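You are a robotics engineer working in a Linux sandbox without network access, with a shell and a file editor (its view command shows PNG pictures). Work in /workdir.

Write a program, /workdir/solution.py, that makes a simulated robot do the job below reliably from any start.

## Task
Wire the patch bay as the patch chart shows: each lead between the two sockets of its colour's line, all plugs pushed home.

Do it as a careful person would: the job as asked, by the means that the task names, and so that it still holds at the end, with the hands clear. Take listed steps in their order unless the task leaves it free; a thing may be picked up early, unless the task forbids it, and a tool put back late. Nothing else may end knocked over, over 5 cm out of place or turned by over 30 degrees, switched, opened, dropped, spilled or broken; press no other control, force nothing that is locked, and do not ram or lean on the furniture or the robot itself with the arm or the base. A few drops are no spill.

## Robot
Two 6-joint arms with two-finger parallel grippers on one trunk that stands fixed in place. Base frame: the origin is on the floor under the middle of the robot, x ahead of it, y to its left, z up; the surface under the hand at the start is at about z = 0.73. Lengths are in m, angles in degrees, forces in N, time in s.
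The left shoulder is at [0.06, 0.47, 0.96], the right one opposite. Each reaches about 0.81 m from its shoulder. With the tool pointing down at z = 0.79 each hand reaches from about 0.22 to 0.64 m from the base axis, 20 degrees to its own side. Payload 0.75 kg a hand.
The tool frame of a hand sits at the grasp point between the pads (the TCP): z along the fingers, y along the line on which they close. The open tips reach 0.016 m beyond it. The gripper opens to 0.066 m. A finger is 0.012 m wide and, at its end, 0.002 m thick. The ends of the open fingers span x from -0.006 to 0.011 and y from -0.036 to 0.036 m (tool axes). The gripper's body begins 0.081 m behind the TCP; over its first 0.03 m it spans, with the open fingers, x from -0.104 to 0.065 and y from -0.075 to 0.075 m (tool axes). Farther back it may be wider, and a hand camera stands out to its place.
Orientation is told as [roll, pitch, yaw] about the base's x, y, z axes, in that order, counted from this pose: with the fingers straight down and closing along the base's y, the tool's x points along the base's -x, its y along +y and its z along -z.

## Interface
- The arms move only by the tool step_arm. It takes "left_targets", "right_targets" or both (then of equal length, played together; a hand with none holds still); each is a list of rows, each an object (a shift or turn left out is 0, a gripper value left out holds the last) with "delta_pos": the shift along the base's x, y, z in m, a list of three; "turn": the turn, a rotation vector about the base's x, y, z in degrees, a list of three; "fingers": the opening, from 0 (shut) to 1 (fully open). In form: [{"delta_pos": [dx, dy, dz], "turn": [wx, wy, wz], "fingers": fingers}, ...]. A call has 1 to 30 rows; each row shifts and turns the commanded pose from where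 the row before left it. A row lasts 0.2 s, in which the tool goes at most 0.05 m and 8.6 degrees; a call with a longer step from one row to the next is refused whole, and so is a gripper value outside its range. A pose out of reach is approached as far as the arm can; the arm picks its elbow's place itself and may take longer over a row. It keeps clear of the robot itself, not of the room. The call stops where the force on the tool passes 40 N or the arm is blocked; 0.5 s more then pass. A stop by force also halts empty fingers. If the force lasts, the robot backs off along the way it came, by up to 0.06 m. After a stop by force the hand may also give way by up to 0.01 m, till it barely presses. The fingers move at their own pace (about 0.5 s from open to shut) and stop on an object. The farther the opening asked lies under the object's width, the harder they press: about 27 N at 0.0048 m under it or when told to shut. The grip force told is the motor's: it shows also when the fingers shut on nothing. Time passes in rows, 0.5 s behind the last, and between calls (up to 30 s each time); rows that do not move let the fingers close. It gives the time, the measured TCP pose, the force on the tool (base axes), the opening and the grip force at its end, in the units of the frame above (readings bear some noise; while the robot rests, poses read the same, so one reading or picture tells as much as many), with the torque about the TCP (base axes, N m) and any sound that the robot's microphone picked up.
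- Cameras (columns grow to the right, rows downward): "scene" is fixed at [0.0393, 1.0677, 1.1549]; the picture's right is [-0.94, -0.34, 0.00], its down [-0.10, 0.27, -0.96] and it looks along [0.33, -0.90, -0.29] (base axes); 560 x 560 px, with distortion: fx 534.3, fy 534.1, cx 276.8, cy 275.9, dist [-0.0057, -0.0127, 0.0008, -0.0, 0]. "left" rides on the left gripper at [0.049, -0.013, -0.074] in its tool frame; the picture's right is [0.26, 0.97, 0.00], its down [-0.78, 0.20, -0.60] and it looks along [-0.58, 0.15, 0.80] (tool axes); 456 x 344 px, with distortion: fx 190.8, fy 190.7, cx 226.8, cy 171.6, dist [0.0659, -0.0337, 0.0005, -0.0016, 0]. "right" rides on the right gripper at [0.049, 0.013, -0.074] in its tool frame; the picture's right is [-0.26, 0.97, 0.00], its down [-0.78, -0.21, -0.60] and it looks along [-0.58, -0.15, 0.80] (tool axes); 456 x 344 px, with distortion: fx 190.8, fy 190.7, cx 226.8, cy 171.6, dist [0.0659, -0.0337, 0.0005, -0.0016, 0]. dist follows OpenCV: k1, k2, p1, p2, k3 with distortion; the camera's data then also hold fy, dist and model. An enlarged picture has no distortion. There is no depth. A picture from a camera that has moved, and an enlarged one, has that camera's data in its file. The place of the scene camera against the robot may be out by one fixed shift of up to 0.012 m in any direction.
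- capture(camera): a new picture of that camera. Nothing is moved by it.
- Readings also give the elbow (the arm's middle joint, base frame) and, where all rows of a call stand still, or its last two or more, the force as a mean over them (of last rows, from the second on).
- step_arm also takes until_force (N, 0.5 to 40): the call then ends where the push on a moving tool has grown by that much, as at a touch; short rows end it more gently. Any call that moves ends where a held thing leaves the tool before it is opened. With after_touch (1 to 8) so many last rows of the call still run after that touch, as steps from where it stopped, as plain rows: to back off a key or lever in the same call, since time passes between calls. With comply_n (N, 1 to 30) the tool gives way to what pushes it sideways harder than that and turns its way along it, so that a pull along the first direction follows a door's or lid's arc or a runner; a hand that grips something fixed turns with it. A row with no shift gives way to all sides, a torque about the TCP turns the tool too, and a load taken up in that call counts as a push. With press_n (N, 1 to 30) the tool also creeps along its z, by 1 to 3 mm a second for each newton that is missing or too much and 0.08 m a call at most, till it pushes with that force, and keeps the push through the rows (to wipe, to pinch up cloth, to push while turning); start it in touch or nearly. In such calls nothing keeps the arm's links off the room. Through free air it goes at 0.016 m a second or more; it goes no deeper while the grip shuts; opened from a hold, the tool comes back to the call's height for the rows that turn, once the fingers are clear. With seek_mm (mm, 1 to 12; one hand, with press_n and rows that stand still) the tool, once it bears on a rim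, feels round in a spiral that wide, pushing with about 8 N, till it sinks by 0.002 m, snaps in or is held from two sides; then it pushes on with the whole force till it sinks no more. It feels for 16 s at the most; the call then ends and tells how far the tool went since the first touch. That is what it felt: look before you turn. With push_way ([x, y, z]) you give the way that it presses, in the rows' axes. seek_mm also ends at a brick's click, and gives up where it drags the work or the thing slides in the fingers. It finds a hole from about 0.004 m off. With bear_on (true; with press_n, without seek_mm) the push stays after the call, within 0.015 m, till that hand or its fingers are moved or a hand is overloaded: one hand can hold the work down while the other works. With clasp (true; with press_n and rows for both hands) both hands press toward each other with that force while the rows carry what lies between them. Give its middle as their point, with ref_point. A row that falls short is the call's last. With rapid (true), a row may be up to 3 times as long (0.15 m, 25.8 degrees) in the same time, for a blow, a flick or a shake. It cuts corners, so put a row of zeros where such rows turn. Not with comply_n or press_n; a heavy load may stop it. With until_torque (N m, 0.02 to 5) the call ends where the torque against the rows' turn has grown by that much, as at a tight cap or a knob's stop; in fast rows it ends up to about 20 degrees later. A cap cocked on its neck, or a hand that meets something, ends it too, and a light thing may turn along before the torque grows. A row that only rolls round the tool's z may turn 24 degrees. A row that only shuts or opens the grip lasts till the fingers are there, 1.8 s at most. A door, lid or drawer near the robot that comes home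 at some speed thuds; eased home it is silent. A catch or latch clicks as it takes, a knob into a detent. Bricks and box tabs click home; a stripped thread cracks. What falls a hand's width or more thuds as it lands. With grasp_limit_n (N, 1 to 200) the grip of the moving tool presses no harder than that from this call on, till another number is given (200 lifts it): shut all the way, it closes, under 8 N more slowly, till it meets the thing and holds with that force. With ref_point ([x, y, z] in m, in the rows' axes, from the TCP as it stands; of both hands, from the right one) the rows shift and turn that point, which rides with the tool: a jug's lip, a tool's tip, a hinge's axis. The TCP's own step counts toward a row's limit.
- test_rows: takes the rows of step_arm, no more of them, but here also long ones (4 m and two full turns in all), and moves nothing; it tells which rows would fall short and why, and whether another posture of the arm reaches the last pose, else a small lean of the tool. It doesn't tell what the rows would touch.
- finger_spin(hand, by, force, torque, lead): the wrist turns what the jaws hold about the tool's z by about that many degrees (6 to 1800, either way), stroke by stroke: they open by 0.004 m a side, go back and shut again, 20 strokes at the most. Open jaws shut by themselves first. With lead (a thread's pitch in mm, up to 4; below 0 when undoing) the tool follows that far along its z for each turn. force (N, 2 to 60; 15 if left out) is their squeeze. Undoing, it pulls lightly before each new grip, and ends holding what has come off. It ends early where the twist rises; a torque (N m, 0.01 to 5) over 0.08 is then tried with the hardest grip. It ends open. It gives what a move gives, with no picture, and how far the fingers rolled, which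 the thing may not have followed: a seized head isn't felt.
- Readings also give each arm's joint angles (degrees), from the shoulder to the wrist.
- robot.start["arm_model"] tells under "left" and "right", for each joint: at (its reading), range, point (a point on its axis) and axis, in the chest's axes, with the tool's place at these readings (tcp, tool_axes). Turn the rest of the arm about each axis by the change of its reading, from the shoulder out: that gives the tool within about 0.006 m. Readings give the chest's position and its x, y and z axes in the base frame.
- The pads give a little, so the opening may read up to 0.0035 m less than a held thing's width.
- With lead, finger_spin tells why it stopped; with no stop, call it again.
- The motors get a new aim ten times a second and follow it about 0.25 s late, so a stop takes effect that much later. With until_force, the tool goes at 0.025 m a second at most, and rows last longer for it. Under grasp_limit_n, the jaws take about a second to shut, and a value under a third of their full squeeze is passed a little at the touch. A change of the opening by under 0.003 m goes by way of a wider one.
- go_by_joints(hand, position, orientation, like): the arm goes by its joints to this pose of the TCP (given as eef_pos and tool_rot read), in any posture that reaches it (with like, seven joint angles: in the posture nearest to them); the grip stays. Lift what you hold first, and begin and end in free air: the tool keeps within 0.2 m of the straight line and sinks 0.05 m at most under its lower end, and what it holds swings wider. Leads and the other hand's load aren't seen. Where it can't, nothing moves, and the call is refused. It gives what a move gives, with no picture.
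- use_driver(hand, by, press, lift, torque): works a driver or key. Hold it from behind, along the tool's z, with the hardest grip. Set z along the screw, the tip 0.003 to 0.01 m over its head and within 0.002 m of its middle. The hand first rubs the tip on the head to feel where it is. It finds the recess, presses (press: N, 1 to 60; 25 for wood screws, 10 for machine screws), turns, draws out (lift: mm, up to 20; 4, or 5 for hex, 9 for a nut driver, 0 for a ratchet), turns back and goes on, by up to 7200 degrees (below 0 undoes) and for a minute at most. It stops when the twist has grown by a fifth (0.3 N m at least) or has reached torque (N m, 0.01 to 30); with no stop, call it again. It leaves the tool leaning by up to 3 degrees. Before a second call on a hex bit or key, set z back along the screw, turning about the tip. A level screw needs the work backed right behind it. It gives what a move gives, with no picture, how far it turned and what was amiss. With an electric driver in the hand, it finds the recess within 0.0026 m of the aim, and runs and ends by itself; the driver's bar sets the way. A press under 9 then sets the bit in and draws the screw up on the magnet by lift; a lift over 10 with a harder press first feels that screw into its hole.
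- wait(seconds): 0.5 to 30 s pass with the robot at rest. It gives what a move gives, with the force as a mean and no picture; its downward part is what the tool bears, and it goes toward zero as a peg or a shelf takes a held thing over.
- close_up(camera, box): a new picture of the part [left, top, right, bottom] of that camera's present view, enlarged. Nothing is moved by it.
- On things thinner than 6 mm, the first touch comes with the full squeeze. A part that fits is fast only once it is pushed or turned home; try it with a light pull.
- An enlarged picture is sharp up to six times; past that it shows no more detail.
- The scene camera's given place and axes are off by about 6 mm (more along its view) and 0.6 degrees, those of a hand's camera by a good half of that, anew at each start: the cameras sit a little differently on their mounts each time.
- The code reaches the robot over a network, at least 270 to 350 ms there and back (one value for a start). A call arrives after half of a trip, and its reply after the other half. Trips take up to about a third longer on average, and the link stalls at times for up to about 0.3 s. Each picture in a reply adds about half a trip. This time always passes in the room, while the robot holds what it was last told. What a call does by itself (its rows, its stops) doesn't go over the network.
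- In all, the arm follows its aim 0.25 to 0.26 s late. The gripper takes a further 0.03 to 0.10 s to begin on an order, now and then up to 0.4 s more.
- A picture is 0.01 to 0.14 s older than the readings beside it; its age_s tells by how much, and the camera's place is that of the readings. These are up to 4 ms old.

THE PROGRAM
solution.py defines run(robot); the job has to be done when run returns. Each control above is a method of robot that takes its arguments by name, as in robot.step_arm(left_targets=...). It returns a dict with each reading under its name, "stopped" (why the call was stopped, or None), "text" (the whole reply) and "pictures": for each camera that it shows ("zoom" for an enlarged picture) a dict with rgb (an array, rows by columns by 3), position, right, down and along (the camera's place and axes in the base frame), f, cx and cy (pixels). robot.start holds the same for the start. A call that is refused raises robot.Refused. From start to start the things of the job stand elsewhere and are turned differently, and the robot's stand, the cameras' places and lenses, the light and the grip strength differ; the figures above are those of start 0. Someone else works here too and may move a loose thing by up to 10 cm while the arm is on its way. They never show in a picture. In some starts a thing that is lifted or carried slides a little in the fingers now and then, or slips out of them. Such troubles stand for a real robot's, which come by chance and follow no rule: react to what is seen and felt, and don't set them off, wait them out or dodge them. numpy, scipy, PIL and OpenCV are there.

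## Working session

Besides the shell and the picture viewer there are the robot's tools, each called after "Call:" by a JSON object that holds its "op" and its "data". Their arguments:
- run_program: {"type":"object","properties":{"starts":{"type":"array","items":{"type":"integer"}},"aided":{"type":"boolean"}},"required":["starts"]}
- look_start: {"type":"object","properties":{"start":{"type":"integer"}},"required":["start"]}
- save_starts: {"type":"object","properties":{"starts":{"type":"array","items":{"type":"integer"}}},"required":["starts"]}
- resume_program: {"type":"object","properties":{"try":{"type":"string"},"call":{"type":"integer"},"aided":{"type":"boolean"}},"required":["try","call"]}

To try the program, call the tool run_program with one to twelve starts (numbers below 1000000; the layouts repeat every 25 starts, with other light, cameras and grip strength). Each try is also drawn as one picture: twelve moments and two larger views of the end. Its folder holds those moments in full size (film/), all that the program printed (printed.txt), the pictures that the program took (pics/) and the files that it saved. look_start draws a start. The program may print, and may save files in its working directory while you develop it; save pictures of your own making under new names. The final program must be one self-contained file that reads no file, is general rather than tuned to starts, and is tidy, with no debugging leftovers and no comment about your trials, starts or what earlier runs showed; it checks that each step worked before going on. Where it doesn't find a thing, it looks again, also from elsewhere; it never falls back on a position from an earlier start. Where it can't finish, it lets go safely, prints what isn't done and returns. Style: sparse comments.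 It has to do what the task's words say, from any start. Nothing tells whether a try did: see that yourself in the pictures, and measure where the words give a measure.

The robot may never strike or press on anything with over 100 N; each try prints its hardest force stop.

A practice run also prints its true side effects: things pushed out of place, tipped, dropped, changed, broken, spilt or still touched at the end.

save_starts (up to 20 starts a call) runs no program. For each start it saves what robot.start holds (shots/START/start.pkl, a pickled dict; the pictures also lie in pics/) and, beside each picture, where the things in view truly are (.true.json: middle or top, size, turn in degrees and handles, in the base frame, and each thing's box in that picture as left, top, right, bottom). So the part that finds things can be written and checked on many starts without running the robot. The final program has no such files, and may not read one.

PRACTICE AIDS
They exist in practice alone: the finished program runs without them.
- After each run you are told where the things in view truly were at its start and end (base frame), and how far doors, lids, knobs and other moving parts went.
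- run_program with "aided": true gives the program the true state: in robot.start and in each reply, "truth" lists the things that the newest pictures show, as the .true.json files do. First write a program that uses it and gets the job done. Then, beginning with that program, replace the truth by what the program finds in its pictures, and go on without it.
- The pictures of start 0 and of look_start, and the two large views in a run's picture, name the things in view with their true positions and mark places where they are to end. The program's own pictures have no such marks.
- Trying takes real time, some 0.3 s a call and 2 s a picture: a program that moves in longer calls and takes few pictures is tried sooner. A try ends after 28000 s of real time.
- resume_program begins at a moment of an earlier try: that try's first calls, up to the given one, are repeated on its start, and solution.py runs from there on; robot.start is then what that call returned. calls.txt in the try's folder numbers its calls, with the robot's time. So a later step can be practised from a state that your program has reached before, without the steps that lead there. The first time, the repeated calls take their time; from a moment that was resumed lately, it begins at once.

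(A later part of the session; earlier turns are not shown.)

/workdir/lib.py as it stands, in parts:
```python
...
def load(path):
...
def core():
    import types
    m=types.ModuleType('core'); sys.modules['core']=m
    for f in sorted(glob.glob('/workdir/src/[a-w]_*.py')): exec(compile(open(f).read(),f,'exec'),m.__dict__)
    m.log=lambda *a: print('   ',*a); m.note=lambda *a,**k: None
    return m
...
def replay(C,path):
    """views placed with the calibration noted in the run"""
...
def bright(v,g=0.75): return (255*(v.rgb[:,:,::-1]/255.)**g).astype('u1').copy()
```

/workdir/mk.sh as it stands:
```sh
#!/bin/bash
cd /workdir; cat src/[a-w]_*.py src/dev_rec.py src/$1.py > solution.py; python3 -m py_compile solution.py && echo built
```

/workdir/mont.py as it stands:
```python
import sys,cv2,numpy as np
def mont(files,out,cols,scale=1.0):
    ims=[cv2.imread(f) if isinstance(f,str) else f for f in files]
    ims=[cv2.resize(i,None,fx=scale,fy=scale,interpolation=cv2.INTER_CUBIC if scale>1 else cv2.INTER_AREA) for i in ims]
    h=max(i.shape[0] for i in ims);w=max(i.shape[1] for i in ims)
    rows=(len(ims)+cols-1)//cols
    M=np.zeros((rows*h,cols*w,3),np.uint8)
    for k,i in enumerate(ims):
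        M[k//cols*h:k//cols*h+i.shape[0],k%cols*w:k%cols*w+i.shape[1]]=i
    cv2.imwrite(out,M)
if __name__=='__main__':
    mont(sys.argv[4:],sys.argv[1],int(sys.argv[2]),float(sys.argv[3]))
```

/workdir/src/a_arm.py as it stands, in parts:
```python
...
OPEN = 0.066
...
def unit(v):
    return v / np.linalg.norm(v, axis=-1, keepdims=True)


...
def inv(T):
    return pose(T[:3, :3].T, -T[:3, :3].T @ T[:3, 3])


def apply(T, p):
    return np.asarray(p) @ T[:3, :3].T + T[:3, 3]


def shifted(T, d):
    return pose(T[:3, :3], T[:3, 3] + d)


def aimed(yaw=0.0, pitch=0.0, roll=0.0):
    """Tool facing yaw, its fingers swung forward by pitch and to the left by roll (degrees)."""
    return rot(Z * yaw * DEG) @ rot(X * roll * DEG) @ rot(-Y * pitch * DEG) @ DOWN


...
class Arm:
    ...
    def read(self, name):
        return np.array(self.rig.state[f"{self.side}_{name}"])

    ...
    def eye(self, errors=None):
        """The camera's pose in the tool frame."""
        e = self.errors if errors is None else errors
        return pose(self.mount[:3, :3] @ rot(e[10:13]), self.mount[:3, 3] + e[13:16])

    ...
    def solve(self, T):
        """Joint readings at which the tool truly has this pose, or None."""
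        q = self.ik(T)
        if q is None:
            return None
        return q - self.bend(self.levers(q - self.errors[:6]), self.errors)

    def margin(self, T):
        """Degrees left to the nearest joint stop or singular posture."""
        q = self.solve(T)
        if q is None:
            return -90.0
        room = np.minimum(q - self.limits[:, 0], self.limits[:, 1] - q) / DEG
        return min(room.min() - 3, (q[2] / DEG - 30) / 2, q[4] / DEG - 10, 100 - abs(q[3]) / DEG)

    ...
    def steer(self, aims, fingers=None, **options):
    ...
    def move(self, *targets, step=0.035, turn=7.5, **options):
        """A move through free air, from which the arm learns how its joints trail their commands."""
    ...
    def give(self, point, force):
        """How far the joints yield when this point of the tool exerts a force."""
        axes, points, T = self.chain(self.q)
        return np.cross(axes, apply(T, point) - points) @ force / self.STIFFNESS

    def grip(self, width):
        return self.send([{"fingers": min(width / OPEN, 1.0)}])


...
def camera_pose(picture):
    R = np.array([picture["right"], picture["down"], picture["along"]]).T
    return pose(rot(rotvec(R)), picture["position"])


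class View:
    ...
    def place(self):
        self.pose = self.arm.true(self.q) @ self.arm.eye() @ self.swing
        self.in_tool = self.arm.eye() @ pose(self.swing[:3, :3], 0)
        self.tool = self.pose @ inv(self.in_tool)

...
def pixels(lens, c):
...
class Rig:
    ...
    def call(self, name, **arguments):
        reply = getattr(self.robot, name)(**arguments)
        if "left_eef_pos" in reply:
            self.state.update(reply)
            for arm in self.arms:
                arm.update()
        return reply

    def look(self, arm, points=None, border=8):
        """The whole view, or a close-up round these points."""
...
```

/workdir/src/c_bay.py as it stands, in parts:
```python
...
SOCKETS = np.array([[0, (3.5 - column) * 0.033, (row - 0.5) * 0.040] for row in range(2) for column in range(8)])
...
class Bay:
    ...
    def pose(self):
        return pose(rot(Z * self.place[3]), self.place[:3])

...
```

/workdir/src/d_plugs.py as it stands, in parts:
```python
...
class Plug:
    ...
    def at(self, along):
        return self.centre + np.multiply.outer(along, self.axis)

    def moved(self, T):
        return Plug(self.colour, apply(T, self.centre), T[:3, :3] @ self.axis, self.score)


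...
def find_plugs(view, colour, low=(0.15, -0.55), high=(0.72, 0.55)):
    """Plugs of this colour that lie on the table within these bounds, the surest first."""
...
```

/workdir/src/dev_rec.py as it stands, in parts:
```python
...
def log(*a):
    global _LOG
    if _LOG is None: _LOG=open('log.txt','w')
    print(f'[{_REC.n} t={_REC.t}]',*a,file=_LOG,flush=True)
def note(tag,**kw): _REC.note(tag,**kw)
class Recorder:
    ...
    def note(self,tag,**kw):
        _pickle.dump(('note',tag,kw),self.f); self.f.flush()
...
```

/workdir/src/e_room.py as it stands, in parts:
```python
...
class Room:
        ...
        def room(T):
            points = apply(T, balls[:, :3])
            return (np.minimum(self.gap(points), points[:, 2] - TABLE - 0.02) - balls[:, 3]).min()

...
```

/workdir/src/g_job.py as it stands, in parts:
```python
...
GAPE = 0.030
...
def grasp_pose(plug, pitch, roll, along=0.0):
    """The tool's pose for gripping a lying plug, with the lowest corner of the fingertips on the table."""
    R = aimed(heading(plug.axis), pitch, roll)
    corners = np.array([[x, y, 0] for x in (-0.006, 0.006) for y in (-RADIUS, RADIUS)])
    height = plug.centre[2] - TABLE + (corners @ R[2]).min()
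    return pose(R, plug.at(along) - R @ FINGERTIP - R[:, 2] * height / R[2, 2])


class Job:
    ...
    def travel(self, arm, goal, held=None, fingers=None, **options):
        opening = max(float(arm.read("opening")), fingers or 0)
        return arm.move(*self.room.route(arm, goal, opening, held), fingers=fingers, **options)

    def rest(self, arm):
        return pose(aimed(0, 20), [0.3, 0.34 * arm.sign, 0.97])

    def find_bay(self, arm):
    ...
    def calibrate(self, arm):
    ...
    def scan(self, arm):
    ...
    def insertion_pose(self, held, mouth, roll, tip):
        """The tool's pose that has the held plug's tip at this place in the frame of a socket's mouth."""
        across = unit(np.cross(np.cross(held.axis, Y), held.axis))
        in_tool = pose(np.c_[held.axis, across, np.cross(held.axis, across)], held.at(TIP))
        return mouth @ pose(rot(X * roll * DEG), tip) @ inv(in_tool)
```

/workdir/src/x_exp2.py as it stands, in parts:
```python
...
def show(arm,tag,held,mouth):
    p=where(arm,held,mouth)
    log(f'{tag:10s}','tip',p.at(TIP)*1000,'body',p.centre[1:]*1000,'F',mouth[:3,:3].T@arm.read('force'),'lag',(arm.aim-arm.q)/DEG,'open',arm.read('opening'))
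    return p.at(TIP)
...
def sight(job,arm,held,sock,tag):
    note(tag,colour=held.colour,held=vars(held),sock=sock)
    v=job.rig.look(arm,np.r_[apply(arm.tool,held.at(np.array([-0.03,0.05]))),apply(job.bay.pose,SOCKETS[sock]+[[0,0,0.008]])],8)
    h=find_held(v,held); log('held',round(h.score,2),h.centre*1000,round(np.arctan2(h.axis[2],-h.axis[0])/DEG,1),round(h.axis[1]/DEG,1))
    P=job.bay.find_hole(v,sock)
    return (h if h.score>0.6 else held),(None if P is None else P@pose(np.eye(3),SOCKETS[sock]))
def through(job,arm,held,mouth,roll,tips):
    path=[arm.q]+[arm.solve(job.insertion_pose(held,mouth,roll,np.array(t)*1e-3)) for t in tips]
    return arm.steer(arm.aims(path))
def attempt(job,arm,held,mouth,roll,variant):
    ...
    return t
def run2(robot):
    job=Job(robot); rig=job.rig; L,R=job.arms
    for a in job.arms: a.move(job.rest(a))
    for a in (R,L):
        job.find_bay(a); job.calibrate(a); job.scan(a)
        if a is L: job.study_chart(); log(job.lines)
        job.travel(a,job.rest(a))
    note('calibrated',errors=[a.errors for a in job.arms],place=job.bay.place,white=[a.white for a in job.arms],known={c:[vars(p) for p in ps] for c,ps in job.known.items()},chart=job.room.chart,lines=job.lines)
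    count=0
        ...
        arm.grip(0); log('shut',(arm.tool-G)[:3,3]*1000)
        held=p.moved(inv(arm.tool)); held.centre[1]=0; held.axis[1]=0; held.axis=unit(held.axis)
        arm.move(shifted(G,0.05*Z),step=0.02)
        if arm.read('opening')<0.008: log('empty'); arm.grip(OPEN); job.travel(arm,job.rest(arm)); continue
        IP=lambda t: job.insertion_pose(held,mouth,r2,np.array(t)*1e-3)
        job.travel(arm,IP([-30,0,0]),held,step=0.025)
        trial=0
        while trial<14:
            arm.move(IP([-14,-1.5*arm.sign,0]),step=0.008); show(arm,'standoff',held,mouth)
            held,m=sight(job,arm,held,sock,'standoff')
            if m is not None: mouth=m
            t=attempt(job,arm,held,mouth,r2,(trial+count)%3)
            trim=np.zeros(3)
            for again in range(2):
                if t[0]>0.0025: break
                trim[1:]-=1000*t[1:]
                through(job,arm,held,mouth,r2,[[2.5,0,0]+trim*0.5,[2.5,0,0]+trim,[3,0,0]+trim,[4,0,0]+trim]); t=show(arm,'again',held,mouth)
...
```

```bash
cd /workdir && sed -n '/===== red/,/===== white/p' runs/009_start4/log.txt | cut -c1-230 | (head -12; echo ...; tail -22); grep -A3 -B4 'stopped' runs/009_start20/log.txt | cut -c1-330; cat > t34.py <<'E'
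from lib import *
from mont import mont
C=core()
rig,bay,V=replay(C,'runs/009_start4/rec.pkl')
S=[v for v in V if 54<v.n<120 and v.tag in('hover','standoff','pushed','after')]
S=S[:4]+S[-2:]
rig,bay,V=replay(C,'runs/009_start20/rec.pkl')
S+=[v for v in V if 178<v.n<188 and v.tag in('pushed','after')]
print([(v.n,v.tag) for v in S])
mont([bright(v) for v in S[:8]],'v/a.png',4,0.8)
E
python3 t34.py
```

```text
[53 t=91.5] ===== red left 0 0
[55 t=95.2] hover [ 1.5 -1.5  0. ] 0.0 0.94297564
[57 t=97.0] hover [0.25 0.   0.  ] 0.0 0.93823785
[58 t=99.3] down [-0.29  0.01  1.22]
[59 t=100.3]    step_arm stopped in row 1 (left hand): the force on the tool passed its limit at 40 N (the readings are from after the stop); the commanded pose is now the measured one []
[59 t=100.3] shut [-0.34 -0.42  1.14]
[62 t=107.7] standoff   tip [-14.13   0.26  -1.  ] body [-0.31 -0.99] F [-6.53  7.1   2.4 ] lag [-0.24  0.52 -0.4   0.15 -0.06 -0.46] open 0.0224
[63 t=107.7] held 0.25 [-9.28 -1.08 15.92] 41.3 0.3
[63 t=107.7] hole [0.1 0.5] 1.0
[64 t=110.4] near0      tip [-4.22 -0.33 -0.36] body [-0.58 -0.27] F [-7.84  7.46  2.4 ] lag [-0.27  0.44 -0.14 -0.07 -0.17 -0.18] open 0.0224
[65 t=112.7] POKE0      tip [ 5.32  0.89 -1.42] body [ 0.6  -1.34] F [-8.38  8.64  3.4 ] lag [-0.1   0.29 -0.11 -0.09 -0.02 -0.13] open 0.0224
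[66 t=114.1] CONFIRM    tip [ 8.85  1.12 -0.39] body [ 0.93 -0.22] F [-7.94  7.35  3.7 ] lag [-0.06  0.52 -0.27 -0.34 -0.04  0.24] open 0.0224
...
[177 t=295.6] push F4    tip [10.62 -0.25 -1.69] body [-0.46 -1.19] F [-10.36   2.51   5.2 ] lag [-2.27 -0.14  0.12 -1.29 -1.29 -0.05] open 0.0119
[178 t=297.3] push F8    tip [14.44  0.26 -1.15] body [-0.03 -0.96] F [-17.45   5.6    2.  ] lag [-3.93 -0.41 -0.11 -2.09 -1.2  -0.01] open 0.0119
[179 t=299.0] push F8    tip [19.48  0.53  0.77] body [0.31 0.74] F [-24.36  14.22   1.9 ] lag [-3.79 -0.2  -0.32 -2.13 -0.91 -0.05] open 0.0121
[180 t=300.7] push F8    tip [25.94  0.41  1.05] body [0.28 0.72] F [-21.8   11.56   1.5 ] lag [-3.7   0.08 -0.87 -1.97 -0.12 -0.22] open 0.0121
[181 t=302.9]    step_arm stopped in row 4 (left hand): the force on the tool passed its limit at 40 N (the readings are from after the stop); the commanded pose is now the measured one ['heard: snap']
[181 t=302.9] push F8    tip [27.9  -0.18  0.84] body [-0.2  1.2] F [ 0.59 -1.47  1.5 ] lag [0. 0. 0. 0. 0. 0.] open 0.0121
[183 t=305.2] unloaded   tip [28.26 -0.64  0.34] body [-0.46  0.4 ] F [  8.61 -10.42   1.9 ] lag [ 0.02 -0.16  0.42 -0.11 -0.3   0.35] open 0.012
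[184 t=306.4] opened     tip [28.9  -1.38 -0.28] body [-1.36 -0.53] F [ 7.82 -8.86 -0.4 ] lag [-0.04 -0.13  0.09  0.14  0.42 -0.15] open 0.0222
[(55, 'hover'), (57, 'hover'), (63, 'standoff'), (69, 'standoff'), (114, 'pushed'), (118, 'after'), (182, 'pushed'), (186, 'after')]
```

View /workdir/v/a.png

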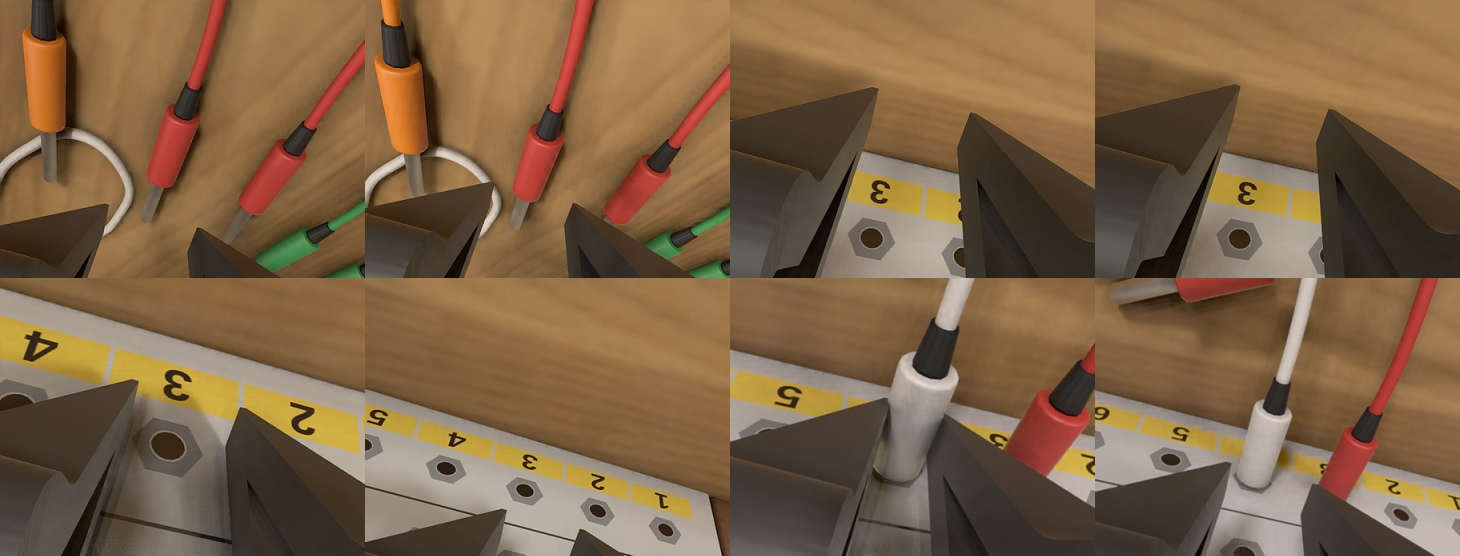

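```bash
cd /workdir && ls runs/009_start13/film runs/009_start13; python3 -c "
import cv2
im=cv2.imread('runs/009_start13/film.png'); print(im.shape)"
```

```text
runs/009_start13:
calls.txt
film
film.png
log.txt
pics
printed.txt
rec.pkl
solution.py

runs/009_start13/film:
00_0s.png
01_26s.png
02_47s.png
03_71s.png
04_100s.png
05_122s.png
06_154s.png
07_183s.png
08_231s.png
09_289s.png
10_341s.png
11_403s.png
(1000, 1280, 3)
```

View /workdir/runs/009_start20/film.png

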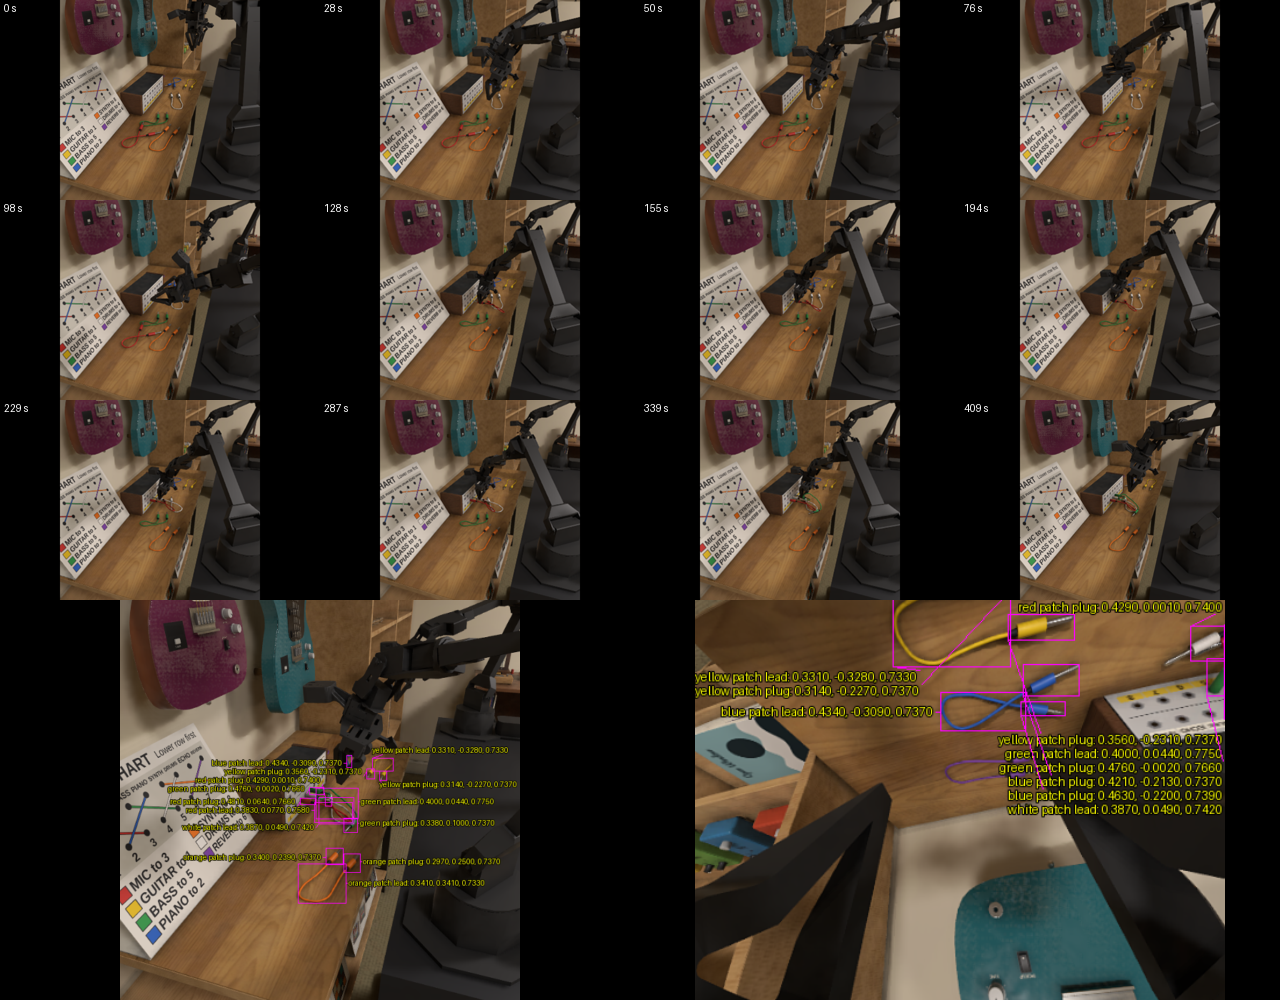

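```bash
cd /workdir && python3 - <<'E'
s=open('src/x_exp2.py').read()
head=s[:s.index("def run2")]
body='''
def scene(job,tag,centre,r=0.2):
    p=job.rig.robot.start['pictures']['scene']; T=inv(camera_pose(p))
    c=apply(T,centre); px=pixels(p,c); h=min(p['f']*r/c[2],279); px=np.clip(px,h,559-h)
    note('scene',what=tag); job.rig.call('close_up',camera='scene',box=[int(px[0]-h),int(px[1]-h),int(px[0]+h),int(px[1]+h)])
def run2(robot):
    job=Job(robot); rig=job.rig; L,R=job.arms
    for a in job.arms: a.move(job.rest(a))
    for a in (L,):
        job.find_bay(a); job.calibrate(a); job.scan(a)
        job.travel(a,job.rest(a))
    note('calibrated',errors=[a.errors for a in job.arms],place=job.bay.place,white=[a.white for a in job.arms])
    arm=L; xb,yb=job.bay.place[:2]; mid=np.array([xb-0.1,yb+0.1,0.87])
    for colour,sock,land in (('red',2,[xb-0.17,yb+0.2]),('white',3,[xb-0.19,yb+0.05])):
        mouth=job.bay.pose@pose(np.eye(3),SOCKETS[sock])
        if colour=='white':
            job.known={}; job.scan(arm)
        if not job.known[colour]: continue
        p=max(job.known[colour][:2],key=lambda p:arm.margin(grasp_pose(p,22,0)))
        for k in range(2):
            job.travel(arm,shifted(grasp_pose(p,22,0),(0.05,0.025)[k]*Z),fingers=GAPE)
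            note('hover',colour=colour); v=rig.look(arm,p.at(np.array([-0.05,0.065])),20)
            f=find_plugs(v,colour,p.centre[:2]-0.04,p.centre[:2]+0.04)
            if f: p=min(f,key=lambda q:np.linalg.norm(q.centre-p.centre))
        G=grasp_pose(p,22,0)
        arm.move(G,step=0.008); arm.grip(0)
        held=p.moved(inv(arm.tool)); held.centre[1]=0; held.axis[1]=0; held.axis=unit(held.axis)
        for h in (0.05,0.12,0.2):
            arm.move(shifted(G,h*Z),step=0.02); scene(job,f'lift{h}',mid)
        if arm.read('opening')<0.008 or arm.read('opening')>0.016: log('empty'); arm.grip(OPEN); continue
        H=aimed(0,22)
        for x,y,z in ((*land,1.06),(*land,0.96),(land[0]+0.04,land[1]*0.7+0.3*mouth[1,3],0.9),(land[0]+0.08,land[1]*0.3+0.7*mouth[1,3],0.84)):
            T=pose(H,[x,y,z]); log('margin',arm.margin(T))
            arm.move(T,step=0.02,turn=5); scene(job,f'z{z}',mid)
        IP=lambda t: job.insertion_pose(held,mouth,0,np.array(t)*1e-3)
        arm.move(IP([-30,0,0]),step=0.02); scene(job,'standoff',mid)
        for trial in range(6):
            arm.move(IP([-14,-1.5*arm.sign,0]),step=0.008)
            held,m=sight(job,arm,held,sock,'standoff')
            if m is not None: mouth=m
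            t=attempt(job,arm,held,mouth,0,2)
            through(job,arm,held,mouth,0,[[x,0,0] for x in (5.5,7,8)]); t=show(arm,'CONFIRM',held,mouth)
            if t[0]>0.0055: break
        else: arm.grip(OPEN); break
        def push(t,sign):
          force=0; trim=np.zeros(6); last=t[0]
          for k in range(16):
            goal=arm.solve(IP([min(t[0]*1000+(5 if sign>0 else -1),33),0,0])); here=arm.solve(IP([t[0]*1000,0,0]))
            aim=goal+arm.PLAY*np.sign(goal-here)+arm.give(held.centre,sign*force*mouth[:3,0])+trim
            r=arm.steer(list(np.linspace(arm.aim,aim,5)[1:])); t=show(arm,f'push F{sign*force}',held,mouth)
            if r['stopped'] or 'snap' in str(r.get('heard')) or force>=24 or sign<0 and t[0]<0.02: break
            trim+=0.6*(arm.solve(IP([t[0]*1000,0,0]))-arm.q)
            if sign*(t[0]-last)<0.0025: force+=4 if sign>0 else 2
            last=t[0]
          arm.steer(list(np.linspace(arm.aim,arm.solve(IP([t[0]*1000,0,0])),5)[1:])); return show(arm,'unloaded',held,mouth)
        t=push(t,1)
        if colour=='red':
            t=push(t,-1)
            if t[0]<0.024: t=push(t,1)
        arm.grip(0.022)
        job.room.filled[sock]=colour
        arm.move(shifted(arm.tool,0.05*Z-0.02*mouth[:3,0]),step=0.015,fingers=0.022)
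        job.travel(arm,pose(aimed(0,-15),[xb-0.08,yb+0.1,0.93]),fingers=OPEN); note('top'); rig.look(arm); scene(job,'done',mid)
'''
open('src/x_exp3.py','w').write(head+body)
E
./mk.sh x_exp3
```

```text
built
```

Call:
{"op": "run_program", "data": {"starts": [20,13]}}

```text
start 20: the program crashed; ended at 158 s after 95 calls; force stops 0; side effects: none; picture: runs/010_start20/film.png
truly, at the start (base frame, m): red patch lead middle [0.452, 0.362, 0.737]; red patch plug middle [0.454, 0.265, 0.738], turned 8.0 degrees; red patch plug middle [0.385, 0.299, 0.737], turned -53.0 degrees; yellow patch lead middle [0.331, -0.328, 0.733]; yellow patch plug middle [0.314, -0.227, 0.737], turned -1.0 degrees; yellow patch plug middle [0.356, -0.231, 0.737], turned -2.0 degrees; green patch lead middle [0.42, 0.219, 0.733]; green patch plug middle [0.412, 0.155, 0.737], turned -163.0 degrees; green patch plug middle [0.37, 0.142, 0.737], turned -163.0 degrees; blue patch lead middle [0.434, -0.309, 0.737]; blue patch plug middle [0.421, -0.213, 0.737], turned -166.0 degrees; blue patch plug middle [0.463, -0.22, 0.739], turned 155.0 degrees; orange patch lead middle [0.341, 0.341, 0.733]; orange patch plug middle [0.34, 0.239, 0.737], turned 168.0 degrees; orange patch plug middle [0.297, 0.25, 0.737], turned 166.0 degrees; white patch lead middle [0.353, 0.001, 0.733]
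truly, at the end (base frame, m): red patch lead middle [0.321, 0.082, 0.742]; red patch plug middle [0.22, 0.078, 0.636], turned -31.0 degrees; red patch plug middle [0.48, 0.064, 0.766], turned 86.0 degrees; yellow patch lead middle [0.331, -0.328, 0.733]; yellow patch plug middle [0.314, -0.227, 0.737], turned -1.0 degrees; yellow patch plug middle [0.356, -0.231, 0.737], turned -2.0 degrees; green patch lead middle [0.42, 0.22, 0.733]; green patch plug middle [0.412, 0.155, 0.737], turned -163.0 degrees; green patch plug middle [0.37, 0.142, 0.737], turned -164.0 degrees; blue patch lead middle [0.434, -0.309, 0.737]; blue patch plug middle [0.421, -0.213, 0.737], turned -166.0 degrees; blue patch plug middle [0.463, -0.22, 0.739], turned 155.0 degrees; orange patch lead middle [0.335, 0.342, 0.733]; orange patch plug middle [0.34, 0.24, 0.737], turned 172.0 degrees; orange patch plug middle [0.297, 0.25, 0.737], turned 170.0 degrees; white patch lead middle [0.353, 0.001, 0.733]
Traceback (most recent call last):
  File "solution.py", line 1010, in run
    try: run2(robot)
         ~~~~^^^^^^^
  File "solution.py", line 1052, in run2
    job.travel(arm,shifted(grasp_pose(p,22,0),(0.05,0.025)[k]*Z),fingers=GAPE)
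    ~~~~~~~~~~^^^^^^^^^^^^^^^^^^^^^^^^^^^^^^^^^^^^^^^^^^^^^^^^^^^^^^^^^^^^^^^^
  File "solution.py", line 906, in travel
    return arm.move(*self.room.route(arm, goal, opening, held), fingers=fingers, **options)
                     ~~~~~~~~~~~~~~~^^^^^^^^^^^^^^^^^^^^^^^^^^
  File "solution.py", line 828, in route
    least = min(room(arm.true(q)) for q in arm.plan(way, 0.02, 10))
                                           ~~~~~~~~^^^^^^^^^^^^^^^
  File "solution.py", line 185, in plan
    raise Trouble(f"the {self.side} hand cannot reach {T[:3, 3].round(3)}")
<run_path>.Trouble: the left hand cannot reach [ 0.4  -0.07  0.8 ]

start 13: the program ran to its end; ended at 204 s after 131 calls; force stops 0; side effects: none; picture: runs/010_start13/film.png
truly, at the start (base frame, m): red patch lead middle [0.416, 0.243, 0.733]; red patch plug middle [0.445, 0.146, 0.737], turned -176.0 degrees; red patch plug middle [0.402, 0.143, 0.737], turned -176.0 degrees; yellow patch lead middle [0.3, -0.33, 0.733]; yellow patch plug middle [0.288, -0.23, 0.737], turned -6.0 degrees; yellow patch plug middle [0.331, -0.234, 0.737], turned -6.0 degrees; green patch lead middle [0.489, 0.353, 0.733]; green patch plug middle [0.521, 0.258, 0.737], turned -174.0 degrees; green patch plug middle [0.477, 0.253, 0.737], turned -174.0 degrees; blue patch lead middle [0.448, -0.281, 0.733]; blue patch plug middle [0.389, -0.199, 0.737], turned 23.0 degrees; blue patch plug middle [0.429, -0.181, 0.737], turned 23.0 degrees; orange patch lead middle [0.404, 0.365, 0.733]; orange patch plug middle [0.413, 0.264, 0.737], turned 172.0 degrees; orange patch plug middle [0.371, 0.27, 0.737], turned 173.0 degrees; white patch lead middle [0.378, 0.106, 0.733]
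truly, at the end (base frame, m): red patch lead middle [0.329, 0.072, 0.752]; red patch plug middle [0.485, 0.056, 0.766], turned -88.0 degrees; red patch plug middle [0.226, 0.043, 0.66], turned 154.0 degrees; yellow patch lead middle [0.3, -0.33, 0.733]; yellow patch plug middle [0.288, -0.23, 0.737], turned -6.0 degrees; yellow patch plug middle [0.331, -0.234, 0.737], turned -6.0 degrees; green patch lead middle [0.489, 0.353, 0.733]; green patch plug middle [0.521, 0.258, 0.737], turned -174.0 degrees; green patch plug middle [0.477, 0.253, 0.737], turned -174.0 degrees; blue patch lead middle [0.448, -0.281, 0.733]; blue patch plug middle [0.389, -0.199, 0.737], turned 23.0 degrees; blue patch plug middle [0.429, -0.181, 0.737], turned 23.0 degrees; orange patch lead middle [0.448, 0.328, 0.737]; orange patch plug middle [0.418, 0.23, 0.737], turned 149.0 degrees; orange patch plug middle [0.368, 0.262, 0.737], turned 143.0 degrees; white patch lead middle [0.32, 0.024, 0.744]
```

```bash
cd /workdir; grep -E 'push|unloaded|heard|stopped' runs/010_start13/log.txt runs/010_start20/log.txt | cut -c14-175 | head -60; cat >> lib.py <<'E'
def scenes(path):
    out=[];tag=None
    for name,args,r in load(path)[1:]:
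        if name=='note': tag=r.get('what',args)
        elif args.get('camera')=='scene':
            im=(255*(list(r['pictures'].values())[0]['rgb'][:,:,::-1]/255.)**0.7).astype('u1').copy(); cv2.putText(im,str(tag),(5,25),0,0.9,(0,255,255),2); out.append(im)
    return out
E
python3 -c "
from lib import *
from mont import mont
S=scenes('runs/010_start13/rec.pkl'); print(len(S),S[0].shape); mont(S[:9]+S[11:14],'v/a.png',4,0.68)"
```

```text
t13/log.txt:[57 t=88.3] push F0    tip [ 9.96 -0.68 -0.3 ] body [-0.92 -0.13] F [-14.73  16.61   6.4 ] lag [-0.66  0.5  -0.22  0.01 -0.65 -0.48] open 0.0123
t13/log.txt:[58 t=90.1] push F4    tip [14.6  -0.35 -0.27] body [-0.36 -0.24] F [-13.41  10.22   1.  ] lag [-2.34  0.16 -0.15 -0.71 -0.54 -0.04] open 0.0123
t13/log.txt:[59 t=91.7] push F4    tip [16.3  -0.45 -0.42] body [-0.74 -0.33] F [-20.2   15.63   6.  ] lag [-2.63  0.26 -0.38 -0.67 -0.71 -0.69] open 0.0123
t13/log.txt:[60 t=93.4] push F8    tip [18.37 -0.63 -0.67] body [-0.69 -0.42] F [-24.39  14.28   5.4 ] lag [-4.54 -0.1  -0.22 -1.65 -1.12 -0.21] open 0.0123
t13/log.txt:[61 t=95.2]    step_arm None ['heard: snap']
t13/log.txt:[61 t=95.2] push F12   tip [29.3   0.07  0.86] body [-0.18  0.67] F [-20.42   5.23  -2.6 ] lag [-5.66 -0.54  0.14 -2.49 -0.31  0.19] open 0.0123
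t13/log.txt:[62 t=96.8] unloaded   tip [29.03  0.01  1.  ] body [-0.28  1.  ] F [-8.84 12.95  1.5 ] lag [-0.05  0.07  0.08 -0.02 -0.2  -0.35] open 0.0123
t13/log.txt:[63 t=98.5] push F0    tip [29.04 -0.06  1.01] body [-0.33  1.01] F [ 2.15 -2.53 -1.2 ] lag [ 0.29 -0.78  1.02 -0.08 -0.62 -0.08] open 0.0123
t13/log.txt:[64 t=100.2] push F-2   tip [28.86 -0.32  0.85] body [-0.43  0.7 ] F [ 8.77 -9.14 -0.1 ] lag [ 1.19 -0.66  1.08  0.48 -0.51 -0.33] open 0.0123
t13/log.txt:[65 t=101.8] push F-4   tip [28.76 -0.44  0.92] body [-0.31  0.69] F [4.83 2.11 1.5 ] lag [ 2.13 -0.48  1.05  1.01 -0.26 -0.34] open 0.0123
t13/log.txt:[66 t=103.4] push F-6   tip [28.66 -0.44  0.92] body [-0.3   0.69] F [10.89 -3.76  0.5 ] lag [ 3.07 -0.34  1.09  1.51 -0.12 -0.43] open 0.0123
t13/log.txt:[67 t=105.1] push F-8   tip [28.05 -0.51  0.92] body [-0.37  0.69] F [10.81  1.46  0.2 ] lag [ 3.95 -0.14  1.04  2.03  0.06 -0.59] open 0.0123
t13/log.txt:[68 t=106.8] push F-10  tip [27.3  -0.7   0.66] body [-0.53  0.59] F [15.22 -1.71  1.8 ] lag [ 4.94 -0.03  1.18  2.22  0.17 -0.42] open 0.0123
t13/log.txt:[69 t=108.4] push F-12  tip [23.35 -0.47  0.33] body [-0.37  0.5 ] F [11.02  6.65  3.3 ] lag [ 5.7   0.28  0.97  2.37  0.04 -0.48] open 0.0123
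t13/log.txt:[70 t=110.1] push F-12  tip [21.91 -0.73  0.52] body [-0.64  0.69] F [19.5  -5.67  3.3 ] lag [ 5.94 -0.04  1.74  1.99 -0.26  0.16] open 0.0123
t13/log.txt:[71 t=111.8] push F-14  tip [19.42 -0.86  0.32] body [-0.93  0.27] F [22.05 -4.93  1.3 ] lag [ 6.8   0.2   1.51  2.46  0.15 -0.37] open 0.0123
t13/log.txt:[72 t=113.4] unloaded   tip [19.32 -0.61  0.39] body [-0.62  0.48] F [-7.95 12.8  -1.5 ] lag [-0.03 -0.12  0.37 -0.18 -0.35  0.18] open 0.0123
t13/log.txt:[73 t=115.0] push F0    tip [19.59 -0.78 -0.04] body [-0.9  0.2] F [-15.69  17.37   7.5 ] lag [-0.69  0.79 -0.7  -0.1  -0.34 -0.44] open 0.0123
t13/log.txt:[74 t=116.7] push F4    tip [20.19 -0.67 -0.21] body [-0.91  0.11] F [-18.53  11.83   7.  ] lag [-2.68  0.25 -0.12 -0.99 -1.29 -0.21] open 0.0123
t13/log.txt:[75 t=118.3] push F8    tip [26.24 -0.37  0.26] body [-0.69  0.28] F [-12.86   1.07   2.1 ] lag [-4.13 -0.18  0.18 -1.89 -0.93  0.03] open 0.0123
t13/log.txt:[76 t=120.0] push F8    tip [29.28 -0.36 -0.02] body [-0.55 -0.  ] F [-26.55  15.01   5.4 ] lag [-4.38  0.17 -0.56 -1.75 -0.62 -0.51] open 0.0123
t13/log.txt:[77 t=121.6] push F8    tip [29.38 -0.46 -0.14] body [-0.5   0.01] F [-27.18  16.25   7.  ] lag [-4.53  0.14 -0.44 -1.87 -1.03 -0.41] open 0.0123
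t13/log.txt:[78 t=123.3] push F12   tip [29.48 -0.55 -0.24] body [-0.47 -0.09] F [-21.55   1.49   6.5 ] lag [-6.53 -0.21 -0.32 -2.57 -1.53 -0.08] open 0.0123
t13/log.txt:[79 t=124.9]    step_arm stopped in row 4 (left hand): the arm was blocked; the commanded pose is now the measured one []
t13/log.txt:[79 t=124.9] push F16   tip [30.43 -0.11  0.43] body [-0.02  0.51] F [-0.44  1.03 -0.1 ] lag [0. 0. 0. 0. 0. 0.] open 0.0123
t13/log.txt:[80 t=126.6] unloaded   tip [30.43 -0.11  0.43] body [-0.02  0.51] F [-4.4   6.87 -1.1 ] lag [-0.01 -0.07  0.28 -0.1  -0.36  0.31] open 0.0123
t13/log.txt:[120 t=187.8] push F0    tip [ 8.94 -0.46 -3.18] body [-0.56 -2.66] F [-14.96  17.93   3.  ] lag [-0.45  0.04  0.28 -0.44 -0.79  0.1 ] open 0.0123
t13/log.txt:[121 t=189.6] push F4    tip [10.45 -0.35 -3.01] body [-0.49 -2.56] F [-5.81 -3.36  4.8 ] lag [-2.58 -0.43  0.46 -1.35 -1.26  0.2 ] open 0.0123
t13/log.txt:[122 t=191.2] push F8    tip [11.76 -0.32 -3.34] body [-0.4  -2.97] F [-11.3   -3.03   2.1 ] lag [-4.68 -0.85  0.42 -2.24 -1.42  0.32] open 0.0123
t13/log.txt:[123 t=193.0] push F12   tip [15.55  0.08 -2.76] body [ 0.01 -2.76] F [-12.18  -9.29  -1.7 ] lag [-6.61 -1.2   0.22 -2.76 -1.07  0.3 ] open 0.0123
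t13/log.txt:[124 t=194.7] push F12   tip [17.49  0.55 -1.56] body [ 0.63 -1.56] F [-25.19   7.62   0.8 ] lag [-6.68 -0.68 -0.94 -2.72 -0.32  0.12] open 0.0124
t13/log.txt:[125 t=196.3]    step_arm stopped in row 4 (left hand): the arm was blocked; the commanded pose is now the measured one []
t13/log.txt:[125 t=196.3] push F16   tip [24.82  0.95  0.92] body [1.05 0.46] F [  8.77 -12.55   0.8 ] lag [0. 0. 0. 0. 0. 0.] open 0.0123
t13/log.txt:[126 t=198.0] unloaded   tip [24.49  1.23  1.27] body [1.2  1.26] F [-7.29 12.06 -1.9 ] lag [ 0.09  0.65 -1.05 -0.05  0.63 -0.12] open 0.0123
t20/log.txt:[61 t=103.9] push F0    tip [11.04 -0.02 -0.84] body [-0.31 -0.55] F [-12.39  10.65   4.7 ] lag [-0.32  0.65 -0.58 -0.41  0.03 -0.22] open 0.0122
t20/log.txt:[62 t=105.6] push F0    tip [12.5  -0.29 -0.89] body [-0.22 -0.42] F [-13.17  12.32   4.7 ] lag [-0.37  0.59 -0.39 -0.8  -0.49  0.32] open 0.0122
t20/log.txt:[63 t=107.2] push F4    tip [18.04  0.42 -0.52] body [ 0.6  -0.58] F [-9.97  3.45  2.8 ] lag [-1.77  0.2  -0.47 -1.26 -0.22  0.78] open 0.0122
t20/log.txt:[64 t=109.0] push F4    tip [19.41  0.24 -0.55] body [ 0.22 -0.32] F [-20.98  12.27   5.2 ] lag [-2.08  0.46 -0.94 -1.29 -0.52  0.42] open 0.0122
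t20/log.txt:[65 t=110.7] push F8    tip [25.3   0.6  -0.55] body [ 0.33 -0.55] F [-21.41   8.54   1.5 ] lag [-3.49 -0.25 -0.33 -1.89 -0.94  0.56] open 0.0122
t20/log.txt:[66 t=112.4]    step_arm None ['heard: snap']
t20/log.txt:[66 t=112.4] push F8    tip [30.25  0.34 -0.51] body [ 0.29 -0.47] F [-22.6   10.49  -0.3 ] lag [-3.52 -0.11 -0.68 -1.93 -0.71  0.58] open 0.0122
t20/log.txt:[67 t=114.1] unloaded   tip [29.95 -0.06 -0.39] body [-0.11 -0.28] F [-5.24  5.17 -1.1 ] lag [ 0.03 -0.01 -0.01 -0.22  0.02  0.07] open 0.0122
t20/log.txt:[68 t=115.8] push F0    tip [30.08 -0.25 -0.31] body [-0.21 -0.28] F [ 8.52 -9.12 -1.6 ] lag [ 0.39 -0.74  0.68 -0.24 -0.06  0.3 ] open 0.0122
t20/log.txt:[69 t=117.5] push F-2   tip [29.9  -0.21 -0.28] body [-0.2  -0.26] F [10.25 -5.34 -4.3 ] lag [ 1.24 -0.65  0.82  0.01  0.05  0.25] open 0.0122
t20/log.txt:[70 t=119.2] push F-4   tip [29.92 -0.48 -0.32] body [-0.31 -0.36] F [13.19 -8.41 -1.6 ] lag [ 2.13 -0.57  0.94  0.28  0.33  0.42] open 0.0122
t20/log.txt:[71 t=120.9] push F-6   tip [29.76 -0.6  -0.13] body [-0.43 -0.26] F [12.07 -3.46 -3.5 ] lag [ 2.96 -0.43  0.94  0.66  0.66  0.37] open 0.0122
t20/log.txt:[72 t=122.6] push F-8   tip [27.72 -0.59 -0.53] body [-0.34 -0.42] F [ 7.71  2.25 -1.5 ] lag [ 3.69 -0.31  1.03  0.88  0.52  0.52] open 0.0122
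t20/log.txt:[73 t=124.3] push F-10  tip [24.47 -1.08 -0.68] body [-1.12 -0.51] F [17.16 -5.33 -1.  ] lag [ 4.43 -0.33  1.38  1.05  0.35  0.29] open 0.0122
t20/log.txt:[74 t=126.0] push F-10  tip [20.14 -0.79 -0.76] body [-0.52 -0.52] F [17.66 -5.31 -1.1 ] lag [ 4.38 -0.36  1.43  0.87  0.12  0.76] open 0.0122
t20/log.txt:[75 t=127.8]    step_arm None ['heard: pop']
t20/log.txt:[75 t=127.8] push F-10  tip [11.26 -1.25 -2.88] body [-1.1  -2.42] F [13.96 -3.27 -0.4 ] lag [ 4.06 -0.34  1.    0.54  0.14  0.66] open 0.0122
t20/log.txt:[76 t=129.5] unloaded   tip [10.97 -0.63 -2.58] body [-0.5 -2.2] F [ 2.99 -4.07  0.6 ] lag [ 0.02 -0.52  0.67 -0.45 -0.56  0.59] open 0.012
t20/log.txt:[77 t=131.2] push F0    tip [10.91 -0.43 -2.64] body [-0.38 -2.1 ] F [-14.57  12.35   3.7 ] lag [-0.58  0.59 -0.72 -0.4  -0.29  0.04] open 0.012
t20/log.txt:[78 t=132.8] push F4    tip [14.57  0.13 -2.09] body [ 0.07 -1.78] F [-10.48   3.73   1.6 ] lag [-1.93 -0.04 -0.33 -1.39 -0.51  0.66] open 0.012
t20/log.txt:[79 t=134.6] push F4    tip [17.28  0.63 -1.53] body [ 0.49 -1.37] F [-17.35   9.63   0.8 ] lag [-1.93  0.1  -0.75 -1.42 -0.2   0.44] open 0.012
t20/log.txt:[80 t=136.2] push F4    tip [18.47  0.58 -1.43] body [ 0.35 -1.12] F [-20.63  13.58   3.3 ] lag [-2.01  0.04 -0.7  -1.59 -0.58  0.31] open 0.012
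t20/log.txt:[81 t=137.9] push F8    tip [20.27  0.62 -1.41] body [ 0.49 -1.1 ] F [-19.69   6.02   1.3 ] lag [-3.71 -0.46 -0.48 -2.23 -1.36  0.56] open 0.012
t20/log.txt:[82 t=139.7] push F12   tip [27.41  1.2   0.7 ] body [1.16 0.41] F [-23.14   6.96  -0.9 ] lag [-5.03 -0.75 -0.54 -2.56 -1.02  0.81] open 0.012
t20/log.txt:[83 t=141.4]    step_arm None ['heard: snap']
t20/log.txt:[83 t=141.4] push F12   tip [30.86  1.05  0.52] body [1.09 0.47] F [-29.99  12.46   1.2 ] lag [-5.31 -0.31 -1.34 -2.28 -1.01  0.45] open 0.012
18 (560, 560, 3)
```

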